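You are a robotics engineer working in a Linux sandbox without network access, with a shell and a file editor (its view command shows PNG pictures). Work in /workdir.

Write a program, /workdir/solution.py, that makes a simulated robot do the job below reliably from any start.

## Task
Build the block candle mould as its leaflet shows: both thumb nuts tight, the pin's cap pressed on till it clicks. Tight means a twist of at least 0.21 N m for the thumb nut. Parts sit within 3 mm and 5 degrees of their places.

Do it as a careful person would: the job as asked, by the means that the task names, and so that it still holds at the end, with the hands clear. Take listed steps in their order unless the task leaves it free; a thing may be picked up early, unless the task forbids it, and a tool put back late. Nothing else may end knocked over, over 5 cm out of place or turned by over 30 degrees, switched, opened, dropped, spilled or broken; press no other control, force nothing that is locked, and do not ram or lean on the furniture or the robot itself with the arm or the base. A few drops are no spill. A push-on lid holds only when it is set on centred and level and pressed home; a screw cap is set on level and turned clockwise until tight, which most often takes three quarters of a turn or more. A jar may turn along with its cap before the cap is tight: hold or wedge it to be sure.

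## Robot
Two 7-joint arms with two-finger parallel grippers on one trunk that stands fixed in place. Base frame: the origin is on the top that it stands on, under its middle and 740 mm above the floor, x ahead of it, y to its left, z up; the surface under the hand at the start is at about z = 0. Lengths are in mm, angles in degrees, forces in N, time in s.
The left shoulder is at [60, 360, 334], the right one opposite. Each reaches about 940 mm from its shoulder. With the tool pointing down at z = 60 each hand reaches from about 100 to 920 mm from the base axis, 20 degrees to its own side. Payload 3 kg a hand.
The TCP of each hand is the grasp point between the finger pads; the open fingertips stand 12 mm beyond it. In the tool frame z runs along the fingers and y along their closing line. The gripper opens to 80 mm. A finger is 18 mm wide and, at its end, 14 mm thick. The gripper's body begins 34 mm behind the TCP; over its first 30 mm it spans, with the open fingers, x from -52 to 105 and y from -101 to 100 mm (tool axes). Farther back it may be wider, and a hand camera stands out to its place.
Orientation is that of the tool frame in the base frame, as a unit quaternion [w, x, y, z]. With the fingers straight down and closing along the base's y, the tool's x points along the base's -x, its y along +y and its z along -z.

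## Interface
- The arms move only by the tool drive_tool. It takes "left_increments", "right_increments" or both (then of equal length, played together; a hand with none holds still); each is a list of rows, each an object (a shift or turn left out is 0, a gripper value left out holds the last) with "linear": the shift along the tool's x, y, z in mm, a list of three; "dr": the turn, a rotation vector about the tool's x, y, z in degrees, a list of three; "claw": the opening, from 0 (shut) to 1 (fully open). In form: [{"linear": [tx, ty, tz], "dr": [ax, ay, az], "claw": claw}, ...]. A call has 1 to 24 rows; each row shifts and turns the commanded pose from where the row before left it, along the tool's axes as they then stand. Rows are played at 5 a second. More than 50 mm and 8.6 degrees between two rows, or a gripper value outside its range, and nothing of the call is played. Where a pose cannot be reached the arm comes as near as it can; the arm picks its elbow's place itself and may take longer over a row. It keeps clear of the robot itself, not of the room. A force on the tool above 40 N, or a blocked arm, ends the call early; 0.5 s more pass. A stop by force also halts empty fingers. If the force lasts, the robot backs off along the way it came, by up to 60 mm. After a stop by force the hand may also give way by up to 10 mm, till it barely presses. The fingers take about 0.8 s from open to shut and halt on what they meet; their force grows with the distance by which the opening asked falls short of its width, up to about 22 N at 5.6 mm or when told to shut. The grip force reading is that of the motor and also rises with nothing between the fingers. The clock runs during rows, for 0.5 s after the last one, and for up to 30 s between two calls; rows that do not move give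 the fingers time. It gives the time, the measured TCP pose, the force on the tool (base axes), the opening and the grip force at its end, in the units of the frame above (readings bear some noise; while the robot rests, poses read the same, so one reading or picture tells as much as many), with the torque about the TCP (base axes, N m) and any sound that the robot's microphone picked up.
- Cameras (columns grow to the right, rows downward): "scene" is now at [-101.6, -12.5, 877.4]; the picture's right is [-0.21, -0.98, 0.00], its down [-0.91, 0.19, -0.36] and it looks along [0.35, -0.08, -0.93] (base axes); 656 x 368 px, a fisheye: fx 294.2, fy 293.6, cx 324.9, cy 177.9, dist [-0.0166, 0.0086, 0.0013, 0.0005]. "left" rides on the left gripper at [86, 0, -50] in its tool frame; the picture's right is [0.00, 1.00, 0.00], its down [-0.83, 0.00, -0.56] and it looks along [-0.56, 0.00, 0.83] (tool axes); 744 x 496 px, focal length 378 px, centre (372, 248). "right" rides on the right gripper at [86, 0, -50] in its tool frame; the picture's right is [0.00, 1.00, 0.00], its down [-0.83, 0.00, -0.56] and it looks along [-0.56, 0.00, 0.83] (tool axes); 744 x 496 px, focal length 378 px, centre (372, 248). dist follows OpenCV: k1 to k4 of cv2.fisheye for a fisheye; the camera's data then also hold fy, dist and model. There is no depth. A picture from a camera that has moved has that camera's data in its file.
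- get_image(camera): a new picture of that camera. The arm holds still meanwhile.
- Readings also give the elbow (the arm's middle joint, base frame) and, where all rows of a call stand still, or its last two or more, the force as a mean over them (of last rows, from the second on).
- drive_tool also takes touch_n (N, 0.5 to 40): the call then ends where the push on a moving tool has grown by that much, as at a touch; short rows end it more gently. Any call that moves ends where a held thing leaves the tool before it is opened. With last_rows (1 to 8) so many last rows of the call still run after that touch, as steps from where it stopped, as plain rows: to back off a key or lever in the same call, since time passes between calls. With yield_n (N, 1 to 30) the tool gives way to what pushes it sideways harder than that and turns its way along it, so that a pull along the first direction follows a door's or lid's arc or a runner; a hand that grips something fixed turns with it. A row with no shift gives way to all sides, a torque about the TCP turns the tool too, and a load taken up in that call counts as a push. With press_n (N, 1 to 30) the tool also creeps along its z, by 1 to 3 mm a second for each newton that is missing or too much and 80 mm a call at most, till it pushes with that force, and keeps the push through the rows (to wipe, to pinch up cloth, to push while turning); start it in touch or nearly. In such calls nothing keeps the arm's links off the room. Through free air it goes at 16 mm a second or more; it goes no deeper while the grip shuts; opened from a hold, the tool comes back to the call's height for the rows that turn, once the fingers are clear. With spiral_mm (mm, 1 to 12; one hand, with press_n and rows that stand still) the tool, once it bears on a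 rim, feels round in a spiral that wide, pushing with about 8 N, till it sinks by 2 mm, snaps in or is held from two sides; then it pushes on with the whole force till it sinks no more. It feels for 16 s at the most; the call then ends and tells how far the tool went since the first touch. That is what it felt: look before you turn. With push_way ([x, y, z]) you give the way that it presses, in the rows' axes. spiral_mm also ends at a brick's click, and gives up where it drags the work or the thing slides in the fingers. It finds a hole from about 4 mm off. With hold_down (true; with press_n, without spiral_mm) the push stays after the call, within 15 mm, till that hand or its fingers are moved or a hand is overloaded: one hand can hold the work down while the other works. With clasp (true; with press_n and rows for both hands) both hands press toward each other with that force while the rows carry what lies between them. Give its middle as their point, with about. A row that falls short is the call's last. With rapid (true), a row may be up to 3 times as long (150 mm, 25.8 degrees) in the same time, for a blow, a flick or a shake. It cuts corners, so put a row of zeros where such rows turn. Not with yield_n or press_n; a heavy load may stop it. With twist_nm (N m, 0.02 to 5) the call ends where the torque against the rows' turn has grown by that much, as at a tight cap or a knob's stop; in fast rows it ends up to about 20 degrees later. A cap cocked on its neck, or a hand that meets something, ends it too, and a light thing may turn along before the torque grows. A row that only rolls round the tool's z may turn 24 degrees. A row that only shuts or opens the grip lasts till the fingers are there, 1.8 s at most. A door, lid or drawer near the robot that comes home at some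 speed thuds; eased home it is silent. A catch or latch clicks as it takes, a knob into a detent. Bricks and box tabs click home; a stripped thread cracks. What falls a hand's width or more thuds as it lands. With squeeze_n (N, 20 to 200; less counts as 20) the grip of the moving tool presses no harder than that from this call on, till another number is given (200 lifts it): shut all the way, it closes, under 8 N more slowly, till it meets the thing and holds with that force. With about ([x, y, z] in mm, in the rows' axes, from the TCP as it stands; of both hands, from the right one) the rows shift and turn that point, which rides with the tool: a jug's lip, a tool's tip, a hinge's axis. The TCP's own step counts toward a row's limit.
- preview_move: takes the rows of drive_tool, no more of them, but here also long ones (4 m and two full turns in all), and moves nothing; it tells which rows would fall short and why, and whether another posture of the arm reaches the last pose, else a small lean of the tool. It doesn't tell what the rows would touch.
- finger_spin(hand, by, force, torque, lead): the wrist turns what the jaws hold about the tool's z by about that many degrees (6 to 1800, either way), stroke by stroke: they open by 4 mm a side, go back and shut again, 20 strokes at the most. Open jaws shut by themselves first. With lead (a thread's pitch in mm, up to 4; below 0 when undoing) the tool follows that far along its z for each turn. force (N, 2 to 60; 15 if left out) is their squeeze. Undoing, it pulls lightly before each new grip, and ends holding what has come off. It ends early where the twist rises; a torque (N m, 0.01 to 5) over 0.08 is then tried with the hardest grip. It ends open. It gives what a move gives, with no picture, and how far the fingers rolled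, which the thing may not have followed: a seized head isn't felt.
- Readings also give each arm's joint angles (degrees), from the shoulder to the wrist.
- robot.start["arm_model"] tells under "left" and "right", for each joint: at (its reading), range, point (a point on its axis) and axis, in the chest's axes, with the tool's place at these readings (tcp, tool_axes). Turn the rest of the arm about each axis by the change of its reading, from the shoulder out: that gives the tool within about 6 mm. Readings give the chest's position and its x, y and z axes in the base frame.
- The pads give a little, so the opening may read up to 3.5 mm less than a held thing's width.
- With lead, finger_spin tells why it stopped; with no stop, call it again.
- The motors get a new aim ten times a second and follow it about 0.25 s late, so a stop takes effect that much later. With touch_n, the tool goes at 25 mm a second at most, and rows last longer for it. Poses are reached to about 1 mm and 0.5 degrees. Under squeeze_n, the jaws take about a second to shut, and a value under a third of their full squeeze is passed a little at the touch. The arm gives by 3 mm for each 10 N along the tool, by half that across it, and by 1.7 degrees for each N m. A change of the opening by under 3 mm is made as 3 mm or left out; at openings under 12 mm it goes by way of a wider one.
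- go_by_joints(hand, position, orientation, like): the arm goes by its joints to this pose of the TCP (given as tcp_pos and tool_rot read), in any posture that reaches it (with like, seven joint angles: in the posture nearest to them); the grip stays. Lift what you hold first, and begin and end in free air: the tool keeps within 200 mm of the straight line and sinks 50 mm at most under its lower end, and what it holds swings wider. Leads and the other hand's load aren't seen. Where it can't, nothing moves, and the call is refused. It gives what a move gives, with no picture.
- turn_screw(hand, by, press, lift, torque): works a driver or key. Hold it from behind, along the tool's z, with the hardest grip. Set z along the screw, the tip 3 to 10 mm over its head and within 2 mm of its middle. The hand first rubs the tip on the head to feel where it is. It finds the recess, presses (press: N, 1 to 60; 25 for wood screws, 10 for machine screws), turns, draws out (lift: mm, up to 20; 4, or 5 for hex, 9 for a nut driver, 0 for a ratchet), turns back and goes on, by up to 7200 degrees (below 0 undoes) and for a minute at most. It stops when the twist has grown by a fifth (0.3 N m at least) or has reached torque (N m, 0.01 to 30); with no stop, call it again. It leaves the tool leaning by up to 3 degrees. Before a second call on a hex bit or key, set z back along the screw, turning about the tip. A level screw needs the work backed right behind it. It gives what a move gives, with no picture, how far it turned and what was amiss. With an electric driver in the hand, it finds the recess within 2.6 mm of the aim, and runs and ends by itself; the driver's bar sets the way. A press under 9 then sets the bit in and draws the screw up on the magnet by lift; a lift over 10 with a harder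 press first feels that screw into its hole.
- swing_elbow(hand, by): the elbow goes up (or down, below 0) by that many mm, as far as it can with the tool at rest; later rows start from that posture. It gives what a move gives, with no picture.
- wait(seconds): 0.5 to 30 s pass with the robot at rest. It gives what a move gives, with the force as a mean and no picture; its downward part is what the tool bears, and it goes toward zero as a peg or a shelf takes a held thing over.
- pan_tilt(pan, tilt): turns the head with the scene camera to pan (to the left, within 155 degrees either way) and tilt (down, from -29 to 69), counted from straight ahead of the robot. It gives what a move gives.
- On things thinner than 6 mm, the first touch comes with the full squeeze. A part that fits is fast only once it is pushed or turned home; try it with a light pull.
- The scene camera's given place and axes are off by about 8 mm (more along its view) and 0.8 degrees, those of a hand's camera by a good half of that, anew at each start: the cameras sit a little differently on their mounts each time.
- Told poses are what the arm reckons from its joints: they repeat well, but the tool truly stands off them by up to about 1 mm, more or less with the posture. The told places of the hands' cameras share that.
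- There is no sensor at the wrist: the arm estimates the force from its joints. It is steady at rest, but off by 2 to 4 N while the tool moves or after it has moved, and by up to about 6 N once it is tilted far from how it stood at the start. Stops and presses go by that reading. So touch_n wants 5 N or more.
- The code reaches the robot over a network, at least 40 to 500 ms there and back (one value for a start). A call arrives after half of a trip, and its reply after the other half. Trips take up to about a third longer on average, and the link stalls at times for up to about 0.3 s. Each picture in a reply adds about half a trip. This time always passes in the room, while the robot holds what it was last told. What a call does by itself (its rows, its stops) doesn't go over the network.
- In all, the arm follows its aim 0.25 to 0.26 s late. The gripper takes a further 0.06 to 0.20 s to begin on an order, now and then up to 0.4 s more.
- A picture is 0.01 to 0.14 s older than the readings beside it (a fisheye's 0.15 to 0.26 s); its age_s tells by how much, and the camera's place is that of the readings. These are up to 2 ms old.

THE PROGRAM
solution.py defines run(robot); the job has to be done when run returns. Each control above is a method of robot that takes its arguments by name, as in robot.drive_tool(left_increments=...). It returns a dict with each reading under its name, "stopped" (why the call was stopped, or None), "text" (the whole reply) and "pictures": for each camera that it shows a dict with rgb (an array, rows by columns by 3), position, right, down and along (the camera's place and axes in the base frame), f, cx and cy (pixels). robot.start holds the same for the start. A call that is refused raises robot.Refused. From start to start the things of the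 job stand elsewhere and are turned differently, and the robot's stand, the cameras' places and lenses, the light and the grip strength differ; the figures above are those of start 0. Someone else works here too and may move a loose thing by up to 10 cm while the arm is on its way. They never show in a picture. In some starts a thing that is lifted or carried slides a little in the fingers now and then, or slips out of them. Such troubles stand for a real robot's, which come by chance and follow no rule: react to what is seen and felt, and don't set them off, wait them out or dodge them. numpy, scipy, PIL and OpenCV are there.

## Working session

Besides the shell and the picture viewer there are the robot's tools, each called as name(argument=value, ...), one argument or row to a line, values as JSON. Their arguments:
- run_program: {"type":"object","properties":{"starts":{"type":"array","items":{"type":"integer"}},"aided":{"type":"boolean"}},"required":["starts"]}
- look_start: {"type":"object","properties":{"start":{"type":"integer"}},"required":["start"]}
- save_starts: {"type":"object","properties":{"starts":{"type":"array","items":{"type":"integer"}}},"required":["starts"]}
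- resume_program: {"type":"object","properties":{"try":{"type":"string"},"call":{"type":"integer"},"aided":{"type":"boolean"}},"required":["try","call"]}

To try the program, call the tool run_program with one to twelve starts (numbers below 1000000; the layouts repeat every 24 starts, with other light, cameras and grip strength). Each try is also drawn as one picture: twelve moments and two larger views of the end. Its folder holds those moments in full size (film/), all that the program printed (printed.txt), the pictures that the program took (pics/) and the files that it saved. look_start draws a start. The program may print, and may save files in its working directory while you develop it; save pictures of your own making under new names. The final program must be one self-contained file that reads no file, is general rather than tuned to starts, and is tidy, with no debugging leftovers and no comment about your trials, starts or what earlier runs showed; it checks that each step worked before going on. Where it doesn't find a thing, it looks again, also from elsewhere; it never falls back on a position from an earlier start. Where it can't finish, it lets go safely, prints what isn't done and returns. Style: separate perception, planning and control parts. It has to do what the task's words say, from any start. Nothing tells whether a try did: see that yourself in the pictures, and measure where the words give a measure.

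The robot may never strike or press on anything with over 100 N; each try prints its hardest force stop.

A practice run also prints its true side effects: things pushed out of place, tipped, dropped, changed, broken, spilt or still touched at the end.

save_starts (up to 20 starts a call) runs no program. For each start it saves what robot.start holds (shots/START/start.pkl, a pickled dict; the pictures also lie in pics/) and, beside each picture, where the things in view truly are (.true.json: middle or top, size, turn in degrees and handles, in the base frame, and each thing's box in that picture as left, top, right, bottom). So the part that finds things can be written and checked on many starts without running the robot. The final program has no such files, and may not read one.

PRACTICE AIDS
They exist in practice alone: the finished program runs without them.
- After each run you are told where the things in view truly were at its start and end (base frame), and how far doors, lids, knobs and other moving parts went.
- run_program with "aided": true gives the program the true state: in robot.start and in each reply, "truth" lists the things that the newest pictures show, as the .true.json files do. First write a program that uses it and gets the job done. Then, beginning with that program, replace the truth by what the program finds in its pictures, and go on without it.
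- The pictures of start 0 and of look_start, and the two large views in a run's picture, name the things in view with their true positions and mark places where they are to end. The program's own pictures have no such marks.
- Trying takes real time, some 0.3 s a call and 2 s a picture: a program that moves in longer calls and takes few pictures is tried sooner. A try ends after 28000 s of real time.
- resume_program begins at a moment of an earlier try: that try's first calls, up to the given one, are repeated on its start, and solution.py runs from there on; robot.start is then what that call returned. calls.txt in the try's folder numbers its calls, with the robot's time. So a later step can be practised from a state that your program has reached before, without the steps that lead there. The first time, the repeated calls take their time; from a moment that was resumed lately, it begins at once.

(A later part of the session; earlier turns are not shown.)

```bash
cd /workdir; cat src/30_perception.py
```

```text
# ================================================================================================
# Perception
# ================================================================================================

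# Spans of hue (degrees), saturation, and brightness as a share of the picture's median.
PAINTS = {
    'metal': ((0, 360), (0, 0.3), (0.25, 9)), 'paper': ((0, 360), (0, 0.35), (0.5, 9)),
    'black': ((0, 360), (0, 0.45), (0, 0.7)), 'wood': ((18, 48), (0.2, 0.75), (0.3, 9)),
    'pink': ((305, 368), (0.12, 0.6), (0.5, 9)), 'red': ((345, 378), (0.4, 1), (0.3, 9)),
    'brass': ((25, 62), (0.5, 1), (0.3, 9)), 'teal': ((140, 215), (0.12, 1), (0.15, 9)),
    'amber': ((20, 55), (0.2, 0.9), (0.25, 9)),
}
LYING = (4, 4, 0.7, 0.3, 0.3, 4)  # how far a first guess at a thing on the table may be off
UNSEEN = 0.35  # what an edge counts for where a picture can't show it


@dataclass
class Sighting:
    pose: np.ndarray
    support: float  # the share of the edge points in view that lie on an edge of the picture
    points: int


def best_of(sightings):
    return max(sightings, key=lambda seen: seen.support, default=Sighting(shift(), 0.0, 0))


class View:
    """One picture of a hand camera, with the pose of the tool and the camera's place on it."""

    def __init__(self, picture, tool, mount, opening):
        self.rgb = picture['rgb'].astype(np.float32)
        self.focal, self.centre = picture['f'], np.array([picture['cx'], picture['cy']]) - 0.5
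        self.tool, self.mount, self.opening = tool, mount, opening
        self.in_front = [(tool, hand_solids(opening)[:6])]
        self._maps = {}

    def past(self, pose, solids):
        """The same picture, blind also where it shows a part in the hand."""
        view = copy.copy(self)
        view.in_front, view._maps = [*self.in_front, (pose, solids)], {}
        return view

    @property
    def camera(self):
        return self.tool @ self.mount

    @property
    def eye(self):
        return self.camera[:3, 3]

    def pixels(self, points):
        local = (points - self.eye) @ self.camera[:3, :3]
        return local[..., :2] / np.maximum(local[..., 2:], 1e-3) * self.focal + self.centre

    def cells(self, points):
        """Rows and columns of points; those outside the picture fall on its border."""
        at = np.clip(self.pixels(points) + 0.5, 0, np.array(self.rgb.shape[1::-1]) - 1).astype(int)
        return at[..., 1], at[..., 0]

    def _kept(self, key, make):
        if key not in self._maps:
            self._maps[key] = make()
        return self._maps[key]

    @property
    def blind(self):
        """The picture's border, and where it shows the fingers."""
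        def make():
            mask = np.ones(self.rgb.shape[:2], np.uint8)
            mask[6:-6, 6:-6] = 0
            for pose, solids in self.in_front:
                for solid in solids:
                    skin = carry(pose, box_skin(solid, 20))
                    ahead = self.pixels(skin[(skin - self.eye) @ self.camera[:3, 2] > 10])
                    if len(ahead):
                        cv2.fillConvexPoly(mask, cv2.convexHull(ahead.round().astype(np.int32)), 1)
            return cv2.dilate(mask, np.ones((5, 5), np.uint8)) > 0
        return self._kept('blind', make)

    def painted(self, paint):
        """1 where the picture shows a paint, 0 where it doesn't, a half where it is blind or dazzled."""
        def make():
            hue, saturation, value = cv2.split(cv2.cvtColor(cv2.blur(self.rgb, (3, 3)), cv2.COLOR_RGB2HSV))
            hues, *spans = PAINTS[paint]
            mask = (hue - hues[0]) % 360 <= hues[1] - hues[0]
            for levels, (low, high) in zip((saturation, value / np.median(value[~self.blind])), spans):
                mask &= (levels >= low) & (levels <= high)
            glare = (value > 235) & ~mask
            return np.where(self.blind | glare, 0.5, mask).astype(np.float32)
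        return self._kept(paint, make)

    def edge_maps(self, spread):
        """For eight ways of an edge: how clear an edge of that way lies within so many pixels."""
        def make():
            smooth = cv2.GaussianBlur(self.rgb, (0, 0), 0.8)
            gx, gy = (cv2.Sobel(smooth, -1, *order, scale=1 / 8) for order in ((1, 0), (0, 1)))
            rises = [np.linalg.norm(gy * np.float32(np.cos(way)) - gx * np.float32(np.sin(way)), axis=2)
                     for way in np.arange(8) * np.pi / 8]
            disc = cv2.getStructuringElement(cv2.MORPH_ELLIPSE, (2 * spread + 1,) * 2)
            maps = []
            for k in range(8):
                clear = np.clip((rises[k] - 1.5 * rises[k - 4] - 1) / 8, 0, 1)
                clear = cv2.blur(cv2.dilate(clear, disc), (spread | 1, spread | 1))
                maps.append(np.where(self.blind, UNSEEN, clear))
            return np.array(maps, np.float32)
        return self._kept(spread, make)

    def sees(self, points, blockers):
        """Which points are in the picture and behind none of the (pose, boxes) blockers."""
        seen = ~self.blind[self.cells(points)]
        for pose, solids in blockers:
            starts = carry(inverse(pose), points)[:, None]
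            ways = unit(carry(inverse(pose), self.eye) - starts) + 1e-9
            low, high = (solids[:, 0] + 0.3 - starts) / ways, (solids[:, 1] - 0.3 - starts) / ways
            enter, leave = np.minimum(low, high).max(axis=2), np.maximum(low, high).min(axis=2)
            near = np.linalg.norm(self.eye - points, axis=1)[:, None]
            seen &= ~((leave > 1.5) & (enter < leave) & (enter < near)).any(axis=1)
        return seen

    def edge_offsets(self, at, across, reach):
        """How far across, in pixels, the picture's edge lies from each point, and if there is one."""
        steps = np.arange(-reach - 1, reach + 1.01, 0.5)
        beside = np.array([-1, 0, 1])[:, None] * (across[:, None, None, ::-1] * [1, -1])
        grid = at[:, None, None] + steps[:, None, None] * across[:, None, None] + beside
        samples = cv2.remap(self.rgb, grid.reshape(len(at), -1, 2).astype(np.float32), None, cv2.INTER_CUBIC)
        profile = samples.reshape(len(at), len(steps), 3, 3).mean(axis=2)
        rise = np.linalg.norm(profile[:, 2:] - profile[:, :-2], axis=2)
        before, here, after, steps = rise[:, :-2], rise[:, 1:-1], rise[:, 2:], steps[2:-2]
        merit = here * (here >= before) * (here >= after) * np.exp(-0.5 * (steps / reach) ** 2)
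        best = np.arange(len(at)), merit.argmax(axis=1)
        bend = np.minimum(before - 2 * here + after, -1e-6)[best]
        return steps[best[1]] + np.clip(0.25 * (before - after)[best] / bend, -0.25, 0.25), merit[best] > 6

    def outline(self, shape, pose, blockers):
        """The edge points of a shape that this picture should show, and the edges' ways."""
        points, ways = shape.seen_from(carry(inverse(pose), self.eye))
        seen = self.sees(carry(pose, points), [*blockers, (pose, shape.solids)])
        return points[seen], ways[seen]


def fit(views, shape, start, pivot, slack, blockers=(), reaches=(4, 3, 2, 1.5, 1.5)):
    """Draws a pose onto the pictures' edges. Slack is how far it may be off, in the pivot's axes."""
    def placed(step):
        return pivot @ nudge(step) @ inverse(pivot) @ start

    step, stiffness = np.zeros(6), 1 / np.square(slack)
    for reach in reaches:
        pose, rows = placed(step), [np.zeros((0, 8))]
        for view in views:
            points, ways = view.outline(shape, pose, blockers)
            if len(points):
                at = view.pixels(carry(pose, points))
                across = unit(view.pixels(carry(pose, points + 0.1 * ways)) - at)[:, ::-1] * [1, -1]
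                slopes = [((view.pixels(carry(placed(step + small), points)) - at) * across).sum(axis=1)
                          for small in np.eye(6) * 0.01]
                rows.append(np.c_[np.transpose(slopes) / 0.01, np.transpose(view.edge_offsets(at, across, reach))])
        rows = np.concatenate(rows)
        slopes, offsets, found, change = rows[:, :6], rows[:, 6], rows[:, 7] > 0, np.zeros(6)
        for _ in range(5):
            weights = found / (1 + ((offsets - slopes @ change) / max(0.35, reach / 4)) ** 2)
            change = np.linalg.solve(slopes.T * weights @ slopes + np.diag(stiffness),
                                     slopes.T * weights @ offsets - stiffness * step)
        step = step + change
    on_edge = found & (np.abs(offsets - slopes @ change) < 0.8)
    return Sighting(placed(step), on_edge.sum() / max(len(rows), 1), len(rows))


def edge_merit(view, shape, pose, shifts, grain, blockers):
    """How well a shape's edges lie on the picture's when it is moved by each of some close shifts."""
    middle = shift(*shifts.mean(axis=0)) @ pose
    facing = len(shape.seen_from(carry(inverse(middle), view.eye))[0])
    points, ways = view.outline(shape, middle, blockers)
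    if not len(points):
        return np.full(len(shifts), UNSEEN)
    some = np.linspace(0, len(points) - 1, min(len(points), 110)).astype(int)
    way = view.pixels(carry(middle, (points + ways)[some])) - view.pixels(carry(middle, points[some]))
    bins = np.round(np.arctan2(way[:, 1], way[:, 0]) * 8 / np.pi).astype(int) % 8
    spread = int(np.clip(0.7 * grain * view.focal / np.linalg.norm(view.eye - middle[:3, 3]), 1, 6))
    merit = view.edge_maps(spread)[(bins, *view.cells(carry(pose, points[some]) + shifts[:, None]))]
    return UNSEEN + (merit.mean(axis=1) - UNSEEN) * len(points) / facing


def paint_merit(views, kind, pose, shifts=np.zeros((1, 3))):
    """The share of a thing's spots that show its paint, when it is moved by each of the shifts."""
    points = carry(pose, kind.spots) + shifts[:, None]
    return np.mean([view.painted(kind.paint)[view.cells(points)].mean(axis=1) for view in views], axis=0)


def likely_poses(views, shape, trials, grain, blockers):
    """Trials are pairs of a pose and shifts for it. Gives the best of every patch, best first."""
    best = {}
    for pose, shifts in trials:
        patches = (shifts[:, :2] + 25) // 50 @ [1, 1000]
        for patch in np.unique(patches):
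            near = shifts[patches == patch]
            merit = np.mean([edge_merit(view, shape, pose, near, grain, blockers) for view in views], axis=0)
            if merit.max() > best.get(patch, (-1,))[0]:
                best[patch] = merit.max(), shift(*near[merit.argmax()]) @ pose
    return [pose for _, pose in sorted(best.values(), key=lambda pair: -pair[0])]


def lattice(step, *halves):
    """Points a step apart in a box around the origin."""
    axes = [np.arange(-(half // step), half // step + 1) * step for half in halves]
    return np.stack(np.meshgrid(*axes, indexing='ij'), -1).reshape(-1, len(halves)).astype(float)


def track(views, shape, pose, slack, blockers, pivot=None):
    """Finds a shape about where it should be: tries poses within twice the slack, then fits the best."""
    pivot = pose if pivot is None else pivot
    corners = carry(inverse(pivot) @ pose, shape.corners)
    levers = np.radians([np.linalg.norm(np.delete(corners, axis, 1), axis=1).max() for axis in range(3)])
    spans = 2 * np.r_[slack[:3], levers * slack[3:]]
    grain = max(2.5 * np.linalg.norm(views[-1].eye - pose[:3, 3]) / views[-1].focal, spans.max() / 6.1)
    shifts, trials = lattice(grain, *spans[:3]) @ pivot[:3, :3].T, []
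    for swing in lattice(grain, *spans[3:]):
        turned = pivot @ turn(*swing / levers) @ inverse(pivot) @ pose
        merit = np.mean([edge_merit(view, shape, turned, shifts, grain, blockers) for view in views], axis=0)
        merit -= 0.02 * (np.linalg.norm(shifts, axis=1) + np.linalg.norm(swing)) / spans.max()
        trials.append((merit.max(), shift(*shifts[merit.argmax()]) @ turned))
    starts = [pose, *(start for _, start in sorted(trials, key=lambda trial: -trial[0])[:2])]
    return best_of(fit(views, shape, start, pivot, slack, blockers, (6, 4, 3, 2, 1.5, 1.5)) for start in starts)


def find_again(views, shape, pose, slack, wide_slack, blockers, pivot=None, margin=0.15):
    """Tracks a shape that should not have moved. Gives the sighting and whether it clearly did move."""
    steady = track(views, shape, pose, slack, blockers, pivot)
    if steady.support < 1 - margin:
        moved = track(views, shape, pose, wide_slack, blockers, pivot)
        if moved.support > steady.support + margin:
            return moved, True
    return steady, False


class Grip:
    """A part in a hand, and what the hand's pictures show of how it sits there."""
    FIRM, SLID = (0.2, 0.6, 0.2, 0.5, 0.1, 0.5), (2, 0.6, 4, 0.5, 4, 0.5)  # slacks in the tool's axes

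    def __init__(self, side, thing, hold, pose, opening):
        self.side, self.thing, self.planned, self.opening = side, thing, hold, opening
        squared = as_step(pose @ hold.pose) * [1, 0, 1, 0, 1, 0]  # the pads centre the part and square it up
        self.pose = self.anchor = nudge(squared) @ inverse(hold.pose)
        self.squash = np.diag([1, opening / hold.width if thing.kind is PAD else 1, 1, 1])

    @property
    def hold(self):
        if self.planned.rough or is_near(self.planned.pose, inverse(self.pose), 1.5, 1.5):
            return self.planned
        return Hold(inverse(self.pose), self.planned.width)

    def watch(self, view):
        """Fits the part to a picture of its hand. Gives the picture for looking past the part."""
        shape, frame = self.thing.kind.shape, view.tool @ self.squash
        seen, slid = find_again([view], shape, frame @ self.anchor, self.FIRM, self.SLID, (), view.tool, 0.08)
        if seen.support < 0.45:
            swung = best_of(track([view], shape, frame @ turn(y=pitch) @ self.anchor, self.SLID, (), view.tool)
                            for pitch in (-26, -13, 13, 26))
            if swung.support > seen.support + 0.25:
                seen, slid = swung, True
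        if seen.support > 0.4:
            self.pose = inverse(frame) @ seen.pose
            self.pose[:3, :3] = Rotation.from_matrix(self.pose[:3, :3]).as_matrix()
            if slid:
                log('  SLID', as_step(self.pose @ inverse(self.anchor)))
                self.anchor = self.pose
        return view.past(view.tool @ self.pose, shape.solids)


def true_mount(views, poses):
    """The camera's place on the tool that lets a thing's poses in several pictures agree best, and their scatter."""
    def misses(steps):
        mount, pose = views[0].mount @ nudge(steps[:6]), poses[0] @ nudge(steps[6:])
        return np.array([as_step(inverse(pose) @ view.tool @ mount @ inverse(view.camera) @ seen)
                         for view, seen in zip(views, poses)])

    def weighed(steps):
        return np.r_[(misses(steps) / [0.25, 0.25, 0.35, 0.15, 0.15, 0.05]).ravel(),
                     steps[:6] / [5, 5, 5, 0.35, 0.35, 0.35]]

    steps = least_squares(weighed, np.zeros(12), loss='soft_l1').x
    return views[0].mount @ nudge(steps[:6]), float(np.sqrt(np.mean(misses(steps)[:, :3] ** 2)))


def credit(views, kind, seen):
    """A sighting with its support lessened where it rests on few points or the paint is wrong."""
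    seen.support *= min(1, seen.points / 30) * (1 + paint_merit(views, kind, seen.pose)[0]) / 2
    return seen


def attitudes(kind, yaw, step, spin_step):
    """Turns about its middle, some steps apart, that cover all the ways in which a thing can lie."""
    for tilt in np.linspace(0, kind.steepest, round(kind.steepest / step) + 1):
        sine = np.sin(np.radians(tilt))
        span = 360 if sine > 0.01 else kind.period
        spins = np.linspace(0, kind.period, max(1, round(kind.period * sine / spin_step)), endpoint=False)
        for swing in np.linspace(-span / 2, span / 2, max(1, round(span / step)), endpoint=False):
            for spin in spins:
                yield turn(z=yaw + swing) @ turn(x=tilt) @ turn(z=spin) @ shift(z=-kind.height / 2)


class Ground:
    """The heights of the known things around a point of the table."""
    GRAIN, CELLS, WINDOW = 2.0, 300, 130

    def __init__(self, middle, blockers):
        self.middle, self.blockers = middle, blockers
        heights = np.zeros((self.CELLS, self.CELLS), np.float32)
        for pose, solids in blockers:
            points = carry(pose, np.concatenate([box_skin(solid, 0.7 * self.GRAIN) for solid in solids]))
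            np.maximum.at(heights, self._cells(points), points[:, 2])
        self.heights = cv2.erode(heights, np.ones((3, 3)))

    def _cells(self, points):
        cells = np.clip((points[..., :2] - self.middle[:2]) / self.GRAIN + self.CELLS / 2, 0, self.CELLS - 1)
        return cells[..., 0].astype(int), cells[..., 1].astype(int)

    def resting(self, shape, pose, shifts):
        """Level shifts, each raised till the shape just rests on the ground."""
        skin = carry(pose, shape.skin)
        skin = skin[np.argsort(skin[:, 2])]
        underside = skin[np.unique(skin[:, :2] // 6 @ [1, 1000], return_index=True)[1]]
        rises = self.heights[self._cells(underside + shifts[:, None])] - underside[:, 2]
        return np.c_[shifts[:, :2], rises.max(axis=1)]

    def find(self, views, kind, shape, yaw):
        """Sightings of a thing that lies anyhow on this ground."""
        reach = np.hypot(kind.girth, kind.height / 2)
        grain = np.clip(reach / 8, 3, 6)
        step, spin_step = np.degrees(1.5 * grain / np.array([reach, kind.girth]))
        window, trials = lattice(grain, self.WINDOW, self.WINDOW, 0) + self.middle, []
        for pose in attitudes(kind, yaw, step, spin_step):
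            shifts = self.resting(kind.shape, pose, window)
            trials.append((pose, shifts[paint_merit(views, kind, pose, shifts) >= 0.4]))
        lean, spin = step / 2 if kind.steepest else 0.05, spin_step / 2 if kind.period else 0.01
        slack = np.array([*[grain / 2] * 3, lean, lean, spin])
        return [track(views, shape, pose, slack, self.blockers, pose @ shift(z=kind.height / 2))
                for pose in likely_poses(views, shape, trials, grain, ())[:12]]


class Table:
    """Where pictures from above show the table top bare, and where something covers it."""
    GRAIN, CORNER, CELLS = 3.0, np.array([-90.0, -870.0]), (250, 460)

    def __init__(self, views):
        self.views = views
        grid = np.dstack([np.indices(self.CELLS).transpose(1, 2, 0) * self.GRAIN + self.CORNER,
                          np.zeros(self.CELLS)])
        before_robot = (np.abs(grid[..., :2] - [280, -80]) < [200, 380]).all(axis=2)
        bare = np.zeros(self.CELLS, np.uint8)
        for view in views:
            cells = view.cells(grid)
            tint = np.log(cv2.blur(view.rgb, (3, 3))[cells] + 1) @ [[-0.5, 0.5], [1, 0], [-0.5, -0.5]]
            seen = ~view.blind[cells]
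            sample = tint[seen & before_robot]
            green, warm = np.median(sample[sample[:, 0] > np.percentile(sample[:, 0], 45)], axis=0)
            bare |= seen & (np.abs(tint - [1.3 * green, warm]) < [0.78 * green, 0.07]).all(axis=2)
        _, labels, stats, _ = cv2.connectedComponentsWithStats(cv2.morphologyEx(bare, cv2.MORPH_OPEN, np.ones((3, 3))))
        bare = np.uint8((labels > 0) & (stats[labels, cv2.CC_STAT_AREA] > 1000))
        top = cv2.fillConvexPoly(np.zeros_like(bare), cv2.convexHull(cv2.findNonZero(bare)), 1)
        self.points, self.covered = grid[top > 0], grid[top > bare]
        self._room = cv2.distanceTransform(bare, cv2.DIST_L2, 5) * self.GRAIN

    def room(self, points):
        """How far the table is bare around each point."""
        cells = np.clip((points[..., :2] - self.CORNER) / self.GRAIN + 0.5, 0, np.subtract(self.CELLS, 1)).astype(int)
        return self._room[cells[..., 0], cells[..., 1]]

    def strangers(self, clutter):
        """Points on whatever covers the table ahead of the robot's feet, away from the known things."""
        points = self.covered[(np.abs(self.covered[:, 0] - 320) < 140)]
        return points[clutter.distance(points) > 40][::2] + [0, 0, 36]

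    def find(self, kind, blockers, where=None, yaws=None):
        """Sightings of a kind that lies by itself on the table, best first."""
        grain = self.GRAIN * (2 if np.ptp(kind.shape.corners, axis=0).max() > 150 else 1)
        where, trials = self.covered if where is None else where, []
        where = where[((where[:, :2] - self.CORNER) % grain == 0).all(axis=1)]
        rest = shift(*-carry(kind.rest, kind.spots[0])[:2]) @ kind.rest
        step = np.degrees(1.5 * grain / np.linalg.norm(carry(rest, kind.shape.skin)[:, :2], axis=1).max())
        for yaw in np.arange(*(yaws or (0, kind.period or 1)), step):
            pose, shifts = turn(z=yaw) @ rest, where
            for spot in carry(pose, kind.spots):
                shifts = shifts[self.room(shifts + spot) <= 2 * self.GRAIN]
            shifts = shifts[self._apartness(kind, pose, shifts) >= 0.3]
            trials.append((pose, shifts[paint_merit(self.views, kind, pose, shifts) >= 0.45]))
        found = []
        for pose in likely_poses(self.views, kind.shape, trials, grain, blockers)[:8]:
            seen = credit(self.views, kind, fit(self.views, kind.shape, pose, shift(*pose[:3, 3]), LYING, blockers))
            seen.support *= min(1, 0.5 + self._apartness(kind, seen.pose)[0])
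            found.append(seen)
        return sorted(found, key=lambda seen: -seen.support)

    def _apartness(self, kind, pose, shifts=np.zeros((1, 3))):
        """The share of a band around a thing in which the table is bare."""
        corners = carry(pose, kind.shape.corners)[:, :2].astype(np.float32)
        middle, size, angle = cv2.minAreaRect(corners)
        band = cv2.boxPoints((middle, np.add(size, 18), angle))
        sides = np.roll(band, -1, axis=0) - band
        counts = np.round(16 * np.linalg.norm(sides, axis=1) / np.linalg.norm(sides, axis=1).sum())
        band = np.concatenate([corner + np.outer(np.arange(0.5, count) / count, side)
                               for corner, side, count in zip(band, sides, counts)])
        return (self.room(band + shifts[:, None, :2]) > 0).mean(axis=1)
```

```bash
cd /workdir; cat src/40_arm_model.py src/50_planner.py
```

```text
# ================================================================================================
# Planning
# ================================================================================================

class ArmModel:
    """Kinematics and rough bulk of one arm. A posture is a row of seven joint readings."""

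    # Per joint: the twist and the side step from the joint before, then the step along the axis.
    LINKS = [turn(x=twist) @ shift(aside, 0, along) for twist, aside, along in (
        (0, 0, 0), (-90, 0, 0), (90, 0, 316), (90, 82.5, 0), (-90, -82.5, 384), (90, 0, 0), (90, 88, 207))]
    ZERO = np.array([0, 0, 0, 0, 0, 180, 180.0])
    # Balls (x, y, z, radius) around the pedestal and each link, with the berth that the robot gives itself.
    # The last link is the tool.
    BALLS = (
        ((7, 11, -294, 87), (-76, -5, -287, 85), (5, 4, -227, 94), (61, -15, -330, 59)),
        ((1, -2, -161, 63), (-6, -25, -119, 65), (-11, -30, -25, 60), (0, -68, 0, 64)),
        ((-2, -21, 82, 63), (-4, -41, 47, 68), (1, -102, 23, 63), (3, -160, -2, 61)),
        ((0, 0, -95, 60), (42, 35, -42, 64), (83, 55, 0, 62)),
        ((0, 0, 55, 58), (-40, 35, 30, 58), (-83, 95, 0, 58)),
        ((0, 0, -230, 56), (0, 45, -180, 44), (0, 75, -125, 36), (0, 85, -65, 38), (0, 75, 0, 52)),
        ((-8, 2, 6, 42), (31, 20, 11, 43), (85, 30, 2, 54), (88, -8, 3, 53), (75, 52, -2, 52)),
        ((-12, 4, -142, 43), (18, 5, -145, 46), (-12, 73, -112, 33), (93, 3, -67, 26), (57, -3, -89, 17),
         (-31, -1, -49, 32), (-21, 2, -83, 40), (2, -72, -98, 39), (14, 91, -83, 18),
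         *((0, y, -52, 31) for y in (-82, 82)), *((0, y, z, 28) for y in (-41, 0, 41) for z in (-54, -89)),
         (0, -49, 9, 18), (0, 49, 9, 18)),
    )
    LINK_OF = np.concatenate([[k] * len(balls) for k, balls in enumerate(BALLS)])
    RADII = np.array([ball[3] for balls in BALLS for ball in balls], float)
    MAST = np.array([(-29, -10, 26, 53), (16, 11, 32, 30), (16, -11, 32, 30), (1, 0, 76, 28), (-24, -9, 84, 35),
                     *((-17 - 0.17 * z, 0, 130 + z, 22) for z in range(0, 480, 30)),
                     *((-95, 0, z, 34) for z in range(610, 800, 45)), (-130, 0, 880, 97)], float)

    def __init__(self, told, chest):
        self.shoulder = np.array(told['point'][0]) + chest
        self.limits = np.array(told['range'], float)
        side = np.sign(told['axis'][0][2])
        self.sense = np.array([side, 1, side, -1, side, -1, side])

    @classmethod
    def _link(cls, k, angles):
        spin = np.zeros(np.shape(angles) + (4, 4))
        spin[..., 0, 0] = spin[..., 1, 1] = np.cos(angles)
        spin[..., 1, 0] = np.sin(angles)
        spin[..., 0, 1] = -spin[..., 1, 0]
        spin[..., 2, 2] = spin[..., 3, 3] = 1
        return cls.LINKS[k] @ spin

    def frames(self, postures):
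        """The frames of the pedestal and the seven links, for rows of postures."""
        angles = np.radians(np.atleast_2d(postures) * self.sense + self.ZERO)
        frames = [np.broadcast_to(shift(*self.shoulder), (len(angles), 4, 4))]
        for k in range(7):
            frames.append(frames[-1] @ self._link(k, angles[:, k]))
        return frames

    def balls(self, postures):
        return np.concatenate([(frame @ np.c_[np.array(balls)[:, :3], np.ones(len(balls))].T)[:, :3]
                               for frame, balls in zip(self.frames(postures), self.BALLS)],
                              axis=2).transpose(0, 2, 1)

    def postures(self, pose, spacing=2.5):
        """The postures within the joint limits that reach a pose, for a sweep of the last joint."""
        last = np.radians(np.arange(*self.limits[6], spacing) * self.sense[6] + self.ZERO[6])
        wrist = pose @ inverse(self._link(6, last))
        seen = (inverse(wrist) @ np.r_[self.shoulder, 1])[:, :3]
        upper, lower = np.hypot(316, 82.5), np.hypot(384, 82.5)
        with np.errstate(invalid='ignore', divide='ignore'):
            bend = np.arccos(((seen ** 2).sum(1) - upper ** 2 - lower ** 2) / (2 * upper * lower))
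            elbow = -bend - np.arctan2(82.5, 316) - np.arctan2(82.5, 384)
            along = inverse(self._link(3, np.nan_to_num(elbow)) @ self._link(4, 0.0)) @ [0, 0, -316, 1]
            roll = np.arcsin(seen[:, 2] / along[:, 0])
        found = []
        for fifth in (roll, np.pi - roll):
            sixth = (np.arctan2(along[:, 2], along[:, 0] * np.cos(fifth))
                     - np.arctan2(seen[:, 1], seen[:, 0]))
            forearm = self._link(3, elbow) @ self._link(4, fifth) @ self._link(5, sixth)
            ball = wrist[:, :3, :3] @ forearm[:, :3, :3].transpose(0, 2, 1)
            for sign in (1, -1):
                found.append(np.c_[np.arctan2(sign * ball[:, 1, 2], sign * ball[:, 0, 2]),
                                   sign * np.arccos(np.clip(ball[:, 2, 2], -1, 1)),
                                   np.arctan2(sign * ball[:, 2, 1], -sign * ball[:, 2, 0]),
                                   elbow, fifth, sixth, last])
        middle = self.limits.mean(axis=1)
        found = (np.degrees(np.concatenate(found)) - self.ZERO) * self.sense
        found = (found - middle + 180) % 360 - 180 + middle
        return found[self.slack(found).min(axis=1) >= 0]

    def jacobians(self, postures):
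        """The tool's poses, and how they move with each joint: mm per radian, and radians times 200."""
        frames = np.stack(self.frames(postures)[1:], axis=1)
        axes = frames[..., :3, 2] * self.sense[:, None]
        moves = np.cross(axes, frames[:, -1:, :3, 3] - frames[..., :3, 3])
        return frames[:, -1], np.concatenate([moves, 200 * axes], axis=2).transpose(0, 2, 1)

    def follow(self, postures, poses):
        """The postures that lead through close poses with the least motion; not a number where none does."""
        chain = []
        for pose in poses:
            for _ in range(2):
                now, jacobians = self.jacobians(np.nan_to_num(postures))
                spin = pose[:3, :3] @ now[:, :3, :3].transpose(0, 2, 1)
                error = np.c_[pose[:3, 3] - now[:, :3, 3], 100 * (spin - spin.transpose(0, 2, 1))[:, [2, 0, 1], [1, 2, 0]]]
                across = jacobians.transpose(0, 2, 1)
                change = across @ np.linalg.solve(jacobians @ across + np.eye(6), error[..., None])
                postures = postures + np.degrees(change[..., 0])
            postures = np.where(np.abs(error).max(axis=1, keepdims=True) < 5, postures, np.nan)
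            chain.append(postures)
        return np.array(chain)

    def slack(self, postures):
        """How far each joint is from its nearer limit."""
        return np.minimum(postures - self.limits[:, 0], self.limits[:, 1] - postures)

    @staticmethod
    def _gap(centres, radii, others, other_radii):
        spans = np.linalg.norm(centres[:, :, None] - others[:, None], axis=-1)
        return (spans - radii[:, None] - other_radii).min(axis=(1, 2))

    def own_gap(self, balls):
        """The least gap between the far links and the arm's own near links or the mast."""
        far, near = np.arange(len(self.RADII)) >= np.argmax(self.LINK_OF == 5) + 2, self.LINK_OF <= 2
        moving = self.LINK_OF >= 3
        return np.minimum(self._gap(balls[:, far], self.RADII[far], balls[:, near], self.RADII[near]),
                          self._gap(balls[:, moving], self.RADII[moving], self.MAST[None, :, :3], self.MAST[:, 3]))

    def gap_to_arm(self, balls, other):
        return self._gap(balls, self.RADII, other, self.RADII)


class Clutter:
    """Points on the skins of the things that an arm has to keep clear of."""

    def __init__(self, things, others):
        self.points = np.concatenate([[(0, 0, -999)], others,
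                                      *(carry(thing.pose, thing.kind.shape.skin) for thing in things)])
        self.tree = cKDTree(self.points[::3])

    def distance(self, points):
        return np.minimum(self.tree.query(points, distance_upper_bound=150)[0], 150)

    def near(self, pose, reach):
        """The points within a level reach of a pose."""
        return self.points[np.linalg.norm(self.points[:, :2] - pose[:2, 3], axis=1) < reach]


class Scene:
    """What the program knows of the things on the table. A part in a hand is not among them."""

    def __init__(self):
        self.things, self.table = [], None
        self.strangers = np.zeros((0, 3))  # points on things that are no part of the job

    def all_of(self, kind):
        return [thing for thing in self.things if thing.kind is kind]

    @property
    def placed(self):
        """The things whose places are known."""
        return [thing for thing in self.things if not thing.astray and not (thing.on and thing.on.astray)]

    def blockers(self, *without):
        return [(thing.pose, thing.kind.shape.solids) for thing in self.placed if thing not in without]

    def clutter(self, without=None, filled=()):
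        """The clutter without one thing, as it will be once some more seats are filled."""
        coming = [Thing(seat.kind, seat.pose) for seat in filled]
        return Clutter([thing for thing in self.things if thing is not without] + coming, self.strangers)

    def vacant(self, kind, seats=None):
        """Those of some seats, or else of the rack's slots, that are for a kind and have none like it in them."""
        seats = rack_slots(*self.all_of(RACK)) if seats is None else seats
        return [seat for seat in seats if seat.kind is kind and not self.is_taken(kind, seat.pose)]

    def is_taken(self, kind, pose):
        """Whether a known thing of a kind's shape is about where one at some pose would be."""
        middle = Thing(kind, pose).middle
        return any(np.linalg.norm((thing.middle - middle) * [1, 1, 0.6]) < 14
                   for thing in self.placed if thing.kind.shape is kind.shape)


@dataclass(eq=False)
class Route:
    """A way between a gate high over the table and a pose for work, from which it rises straight up."""
    side: str
    gate: np.ndarray
    above: np.ndarray
    lifted: np.ndarray
    work: np.ndarray
    stroke: list  # the poses that the hand has to go through from the pose for work
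    posture: np.ndarray  # at the gate
    cost: float


@dataclass(eq=False)
class Move:
    """How one arm takes a part to a seat."""
    thing: Thing
    hold: Hold
    fetch: Route
    seat: Seat
    twin: np.ndarray
    drop: float
    bring: Route
    cost: float


GATE_HEIGHT = 330.0
ROOM = box((-400, 680), (-1000, 540), (-400, 1400))  # the arms stay within this
PARKED = {'left': np.array([0, -54, 0, 132, 0, 102, 0.0]), 'right': np.array([-18, -42, -28, 126, -20, 95, -12.0])}
ARM_COSTS = {'right': 0.0, 'left': 2.0}
STROKE = 60.0  # how far a nut is turned in one grip
# How a route may bow on its way up: a climb with a step and a tilt toward a heading, which is 0 away from the
# shoulder, and then the height of its gate.
BOWS = [(40, *bow, GATE_HEIGHT) for bow in ((0, 0, 0), (45, 0, 0), (0, 15, 0), (90, 0, 0), (-45, 0, 0),
                                            (40, 15, 70), (40, 15, -70), (-90, 0, 0), (0, -15, 0))]
BOWS += [(130, 100, 0, 0, GATE_HEIGHT), (170, 116, -36, -11, 190), (125, 160, -35, 0, 190)]
WIDE_BOWS = [(climb, step, tilt, heading, height) for height, heading, (climb, step), tilt in itertools.product(
    (GATE_HEIGHT, 190), (0, 30, -30, 60, -60, 90, -90), ((25, 70), (40, 130), (110, 130)), (0, -25))]


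def gap_to_solids(points, pose, solids):
    """The least distance from some points to each of some boxes at a pose, up to 10 mm."""
    local = (points - pose[:3, 3]) @ pose[:3, :3]
    near = ((local > solids[:, 0].min(axis=0) - 10) & (local < solids[:, 1].max(axis=0) + 10)).all(axis=1)
    return box_distance(local[near], solids).min(axis=0, initial=10)


def hand_is_clear(points, poses, opening):
    solids = hand_solids(opening)
    needed = np.where(np.arange(len(solids)) < 6, 0.8, 4.0)
    for pose in poses:
        lowest = pose[2, 3] + (solids * pose[2, :3]).min(axis=1).sum(axis=1)
        if (lowest < needed).any() or (
                gap_to_solids(points[points[:, 2] > lowest.min() - 5], pose, solids) < needed).any():
            return False
    return True


def opening_for(hold, taking):
    return min(80.0, max(hold.width + (16 if taking else 8), 13))


def holds_as_it_lies(thing, clutter):
    """More holds for a part that has fallen: from above, with the fingertips as low as its ground allows."""
    kind, near, found = thing.kind, clutter.near(thing.pose, 400), []
    seeds = [hold for hold in kind.holds if hold.pose[2, 2] < -0.999]
    for flip, seed, by_end, pitch in itertools.product(kind.flips, seeds, (False, True), (0, 20, -24, 35, 46)):
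        height = min(seed.pose[2, 3], kind.height - 3) if by_end else 0.55 * kind.height
        pose = thing.pose @ flip @ shift(z=height - seed.pose[2, 3]) @ seed.pose
        across = pose[:3, 1].copy()
        down = unit(across[2] * across - UP)
        pose[:3, :3] = np.c_[np.cross(across, down), across, down]
        for sink in (15, 8, 4, 2.5, 1.2, 0.4) if abs(across[2]) < 0.72 else ():
            work = pose @ shift(z=min(sink - tip_depth(pitch), 0)) @ turn(y=pitch)
            if hand_is_clear(near, [work], opening_for(seed, True)):
                found.append(Hold(inverse(thing.pose) @ work, seed.width, seed.cost + 6 * abs(across[2]) + by_end))
                break
    return found


def stroke_poses(axis, start, angle=STROKE):
    """The poses of a tool that turns a nut clockwise about an upright axis."""
    pivot = shift(*axis[:3, 3])
    return [pivot @ turn(z=-turned) @ inverse(pivot) @ start
            for turned in np.linspace(0, angle, int(abs(angle) / 7.6) + 2)]


class Planner:
    """Chooses the arm, the hold and the arm's postures for each move of a part."""

    def __init__(self, scene, models):
        self.scene, self.models = scene, models
        self.refused = []  # the routes that the robot said it can't follow
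        self.other_arm = {side: models[other].balls(PARKED[other]) for side, other in itertools.permutations(models)}

    def gaps(self, side, postures, clutter):
        """For each posture, the arm's gaps to its own body, to the other arm and to the room's things."""
        model = self.models[side]
        balls = model.balls(postures)
        room, links = -box_distance(balls, [ROOM])[..., 0], (model.LINK_OF >= 3) & (model.LINK_OF <= 6)
        room[:, links] = np.min([room[:, links], balls[:, links, 2] - 12, clutter.distance(balls[:, links])], axis=0)
        return np.c_[model.own_gap(balls), model.gap_to_arm(balls, self.other_arm[side]),
                     (room - model.RADII)[:, model.LINK_OF >= 3].min(axis=1)]

    def strain(self, side, postures, clutter):
        """How awkward each posture is; infinite where the arm is at a limit or too near anything."""
        model, strain = self.models[side], np.full(len(postures), np.inf)
        usable = np.nan_to_num(model.slack(postures).min(axis=1)) >= 1.5
        if usable.any():
            postures = postures[usable]
            agility = np.linalg.svd(model.jacobians(postures)[1], compute_uv=False)[:, -1]
            gaps = self.gaps(side, postures, clutter) - [0, 3, 0]
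            margins = np.c_[model.slack(postures) / 15, (agility - 15) / 50, (gaps + 2) / [42, 45, 27]]
            costs = 4 * (np.clip(1 - margins, 0, 1) ** 2).sum(axis=1) + np.clip(6 - gaps, 0, 8).sum(axis=1) / 2
            costs += np.abs(postures[:, [2, 4]]).sum(axis=1) / 300
            strain[usable] = np.where(margins.min(axis=1) > 0, costs, np.inf)
        return strain

    def stances(self, side, pose, clutter):
        """The usable postures for a pose, easiest first, and their strains."""
        postures = self.models[side].postures(pose)
        strain = self.strain(side, postures, clutter)
        order = np.argsort(strain)[:np.isfinite(strain).sum()]
        return postures[order], strain[order]

    def trace(self, side, starts, poses, clutter):
        """Follows poses from several postures. Gives the last postures and the cost of each way."""
        model = self.models[side]
        chain = model.follow(starts, poses)
        worst = self.strain(side, chain.reshape(-1, 7), clutter).reshape(-1, len(starts)).max(axis=0)
        cramped = np.nan_to_num(model.slack(chain)).min(axis=(0, 2)) < 8
        return chain[-1], np.maximum(0.3 * worst, worst - 3) + 2.5 * cramped

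    def sweep_is_clear(self, side, start, end, clutter, load):
        """Whether the arm and its load stay in free air while the joints turn evenly."""
        model = self.models[side]
        postures = np.linspace(start, end, int(np.abs(end - start).max() / 4) + 2)
        hand, tools = model.LINK_OF == 7, model.frames(postures)[-1]
        gaps = [*self.gaps(side, postures, clutter).T,
                (clutter.distance(model.balls(postures)[:, hand]) - model.RADII[hand]).min(axis=1),
                tools[:, 2, 3] - GATE_HEIGHT + 60]
        if load is not None:
            gaps.append(clutter.distance([carry(tool, load) for tool in tools]).min(axis=1))
        return all(gap.min() >= min(12, gap[0], gap[-1]) - 1 for gap in gaps)

    def way(self, side, start, end, load=None):
        """Postures that lead from one posture in free air to another. The load is a held part's points."""
        clutter = self.scene.clutter()
        if self.sweep_is_clear(side, start, end, clutter, load):
            return [end]
        chance = np.random.default_rng(0)
        for spread in (20, 35, 55):
            vias = start + chance.uniform(0.2, 0.8, (1500, 1)) * (end - start) + chance.normal(0, spread, (1500, 7))
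            tools = self.models[side].frames(vias)[-1]
            vias = vias[(tools[:, 2, 3] > GATE_HEIGHT) & (tools[:, 2, 2] < -0.4)]
            vias = vias[self.strain(side, vias, clutter) < 5]
            vias = sorted(vias, key=lambda via: np.linalg.norm(via - start) + np.linalg.norm(via - end))[:30]
            firsts = [via for via in vias if self.sweep_is_clear(side, start, via, clutter, load)]
            lasts = [via for via in vias if self.sweep_is_clear(side, via, end, clutter, load)]
            for first, last in sorted(itertools.product(firsts, lasts), key=lambda pair: pair[0] is not pair[1]):
                if self.sweep_is_clear(side, first, last, clutter, load):
                    return [first, end] if first is last else [first, last, end]
        return None

    def route(self, side, kind, hold, work, rise, opening, clutter, limit=np.inf, stroke=()):
        """The easiest route by which a hand gets to a part and away again, with it or without, or None."""
        model, near = self.models[side], clutter.near(work, 300)
        if not hand_is_clear(near, [work, *stroke], opening):
            return None
        starts, strain = self.stances(side, work, clutter)
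        lifted = between(work, shift(z=rise) @ work, 12)
        if not len(starts) or strain[0] > limit or not hand_is_clear(near, lifted, opening):
            return None
        some = np.unique((np.linspace(0, 1, 26) ** 1.5 * (len(starts) - 1)).astype(int))
        strain = strain[some] + (2 * self.trace(side, starts[some], stroke, clutter)[1] if stroke else 0)
        starts = model.follow(starts[some], lifted[::-2][::-1])[-1]
        usable = np.isfinite(strain + self.strain(side, starts, clutter))
        starts, strain, best = starts[usable], strain[usable], None
        with_part = np.r_[near, carry(work @ inverse(hold.pose), kind.shape.skin)]
        outward = bearing(model.shoulder, work[:3, 3])

        def load_gap(pose):
            return gap_to_solids(near, pose @ inverse(hold.pose), kind.shape.solids).min()

        least_gap = min(3, load_gap(lifted[-1]) - 1)
        for climb, step, tilt, heading, height in BOWS + WIDE_BOWS * hold.rough if usable.any() else ():
            pivot = upright(*lifted[-1][:3, 3], outward + heading)
            above = pivot @ shift(step, 0, climb) @ turn(y=tilt) @ inverse(pivot) @ lifted[-1]
            gate = shift(z=max(height - above[2, 3], 1)) @ above
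            way = between(lifted[-1], above, 15) + between(above, gate, 30)
            if hand_is_clear(with_part, way, opening) and all(load_gap(pose) > least_gap for pose in way):
                ends, costs = self.trace(side, starts, way, clutter)
                costs += strain + abs(step) / 150 + abs(tilt) / 25 + 2 * (height < GATE_HEIGHT)
                costs += self.doubt(side, work, ends)
                if costs.min() < (np.inf if best is None else best.cost):
                    best = Route(side, gate, above, lifted[-1], work, stroke, ends[costs.argmin()], costs.min())
                if costs.min() < strain.min() + 1:
                    break
        return best

    def doubt(self, side, work, postures):
        """What it costs more to try a route like some that were refused."""
        costs = np.zeros(len(postures))
        for route in self.refused:
            if route.side == side and apart(route.work, work) < 20 and tilt_of(inverse(route.work) @ work) < 10:
                same = (np.abs(postures - route.posture).max(axis=1) < 20) & is_near(route.work, work, 3, 3)
                costs += np.where(same, np.inf, 1.2)
        return costs

    def direct(self, thing, seats, grip=None, filled=(), routes=None):
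        """The easiest move of a part to one of the seats in one hold, or None.

        With a grip, the part is in that hand already. The move is made once some more seats are filled.
        Routes that were planned before in the same scene can be handed in.
        """
        clutter, kind, best = self.scene.clutter(thing, filled), thing.kind, None
        routes = {} if routes is None else routes

        def route(side, hold, work, rise, opening, limit):
            key = side, rise, opening, *work.round(2).ravel()
            if key not in routes:
                routes[key] = self.route(side, kind, hold, work, rise, opening, clutter, limit)
            return routes[key]

        options = [(grip.side, grip.hold)] if grip else itertools.product(
            ARM_COSTS, kind.holds + (holds_as_it_lies(thing, clutter) if thing.fallen else []))
        for side, hold in sorted(options, key=lambda option: ARM_COSTS[option[0]] + option[1].cost):
            spent = ARM_COSTS[side] + hold.cost
            limit = np.inf if best is None else best.cost - spent - 0.8
            if limit < 0:
                break
            ends, fetch = list(self.ends(seats, hold, clutter)), None
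            if ends and not grip:
                rise = 6 if hold.rough else 25
                fetch = route(side, hold, thing.pose @ hold.pose, rise, opening_for(hold, True), 2 * limit)
                if fetch is None:
                    continue
                spent += 0.5 * fetch.cost
            for seat, twin, drop, work in ends:
                bring = route(side, hold, work, seat.depth - drop + 16, opening_for(hold, False), limit)
                cost = np.inf if bring is None else spent + bring.cost + drop / 25
                if cost < (np.inf if best is None else best.cost):
                    best = Move(thing, hold, fetch, seat, twin, drop, bring, cost)
        return best

    @staticmethod
    def ends(seats, hold, clutter):
        """The ways in which the hand has room to set a part on a seat: with the least drop for each twin."""
        for seat in seats:
            near = clutter.near(seat.pose, 300)
            for twin in () if hold.rough and seat.on else seat.kind.twins:
                for drop in seat.drops:
                    work = shift(z=drop) @ seat.pose @ twin @ hold.pose
                    if hand_is_clear(near, [work], opening_for(hold, False)):
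                        yield seat, twin, drop, work
                        break

    def free_spots(self, thing, filled=()):
        """Where a part can be set down: in the rack, or on bare table where the arms have most room."""
        return self.scene.vacant(thing.kind) if thing.kind in RACKED else self.bare_spots(thing, filled)

    def bare_spots(self, thing, filled=()):
        clutter, radius = self.scene.clutter(thing, filled), thing.kind.girth
        spots = lattice(20, 180, 500, 0) + [320, -200, 0]
        spots = spots[(self.scene.table.room(spots) > radius + 8) & (clutter.distance(spots) > radius + 15)]
        reach = np.linalg.norm(spots[:, :2] - self.models['right'].shoulder[:2], axis=1)
        merit = (clutter.distance(spots + [0, 0, 90]) + np.minimum(clutter.distance(spots), 70)
                 - np.maximum(np.abs(reach - 440) - 130, 0))
        chosen = []
        for spot in spots[np.argsort(-merit)]:
            if len(chosen) < 8 and all(np.linalg.norm(spot - other) > 60 for other in chosen):
                chosen.append(spot)
        return [Seat(thing.kind, upright(*spot, yaw), 0) for spot in chosen
                for yaw in np.arange(0, thing.kind.period or 1, 45)]

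    def relay(self, thing, seats, grip=None, filled=()):
        """A move that sets a part down where a direct move can take it to one of the seats, or None."""
        best, found, routes = None, dict(vars(thing)), {}
        for spot in self.free_spots(thing, filled):
            thing.put(spot.pose)
            second = self.direct(thing, seats, None, filled)
            vars(thing).update(found)
            first = second and self.direct(thing, [spot], grip, (), routes)
            if first:
                first.cost += second.cost + 3
                if best is None or first.cost < best.cost:
                    best = first
                if second.cost < 6:
                    break
        return best

    def move(self, things, seats, grip=None):
        """The next move toward having one of some parts on one of some seats, or None."""
        moves = [self.direct(thing, seats, grip) for thing in things]
        if not any(move and move.cost < 12 for move in moves):
            moves += [self.relay(thing, seats, grip) for thing in things]
        return min(filter(None, moves), key=lambda move: move.cost, default=None)

    def access(self, part, place, choices, motion=lambda work: ()):
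        """The easiest of some holds for work on a part that stays on its ground and the route to it, or None.

        The motion gives the poses that the hand has to go through from its pose for work.
        """
        clutter, best, least = self.scene.clutter(part), None, np.inf
        for side, hold in itertools.product(ARM_COSTS, choices):
            spent, work = ARM_COSTS[side] + hold.cost, place @ hold.pose
            if not hold.rough and spent < least:
                route = self.route(side, part.kind, hold, work, 30, opening_for(hold, False), clutter,
                                   least - spent, motion(work))
                if route and spent + route.cost < least:
                    best, least = (hold, route), spent + route.cost
        return best

    def elbow_room(self, base):
        """Short shifts away from the robot for a base that stands too near a shoulder, best first."""
        columns = np.array([ArmModel.MAST[0, :2], *(model.shoulder[:2] for model in self.models.values())])
        clutter, skin, found = self.scene.clutter(base), carry(base.pose, BASE.shape.skin), []

        def distances(step):
            return np.linalg.norm(base.pose[:2, 3] + step[:2] - columns, axis=1)

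        now = distances(np.zeros(2))[1:].min()
        for step in lattice(7, 42, 42, 0) if now < 280 else ():
            gap = clutter.distance(skin[::3] + np.outer(np.linspace(0.25, 1, 4), step)[:, None]).min(axis=1)
            gain = min(distances(step)[1:].min(), 330) - now
            if gain > 15 and gap[-1] > 12 and gap.min() > 8 and np.linalg.norm(step) < 45:
                merit = gain + min(distances(step)[0], 280) + min(gap[-1], 40) / 3 - np.linalg.norm(step) / 4
                found.append((merit, step))
        return [step for _, step in sorted(found, key=lambda pair: -pair[0])]
```

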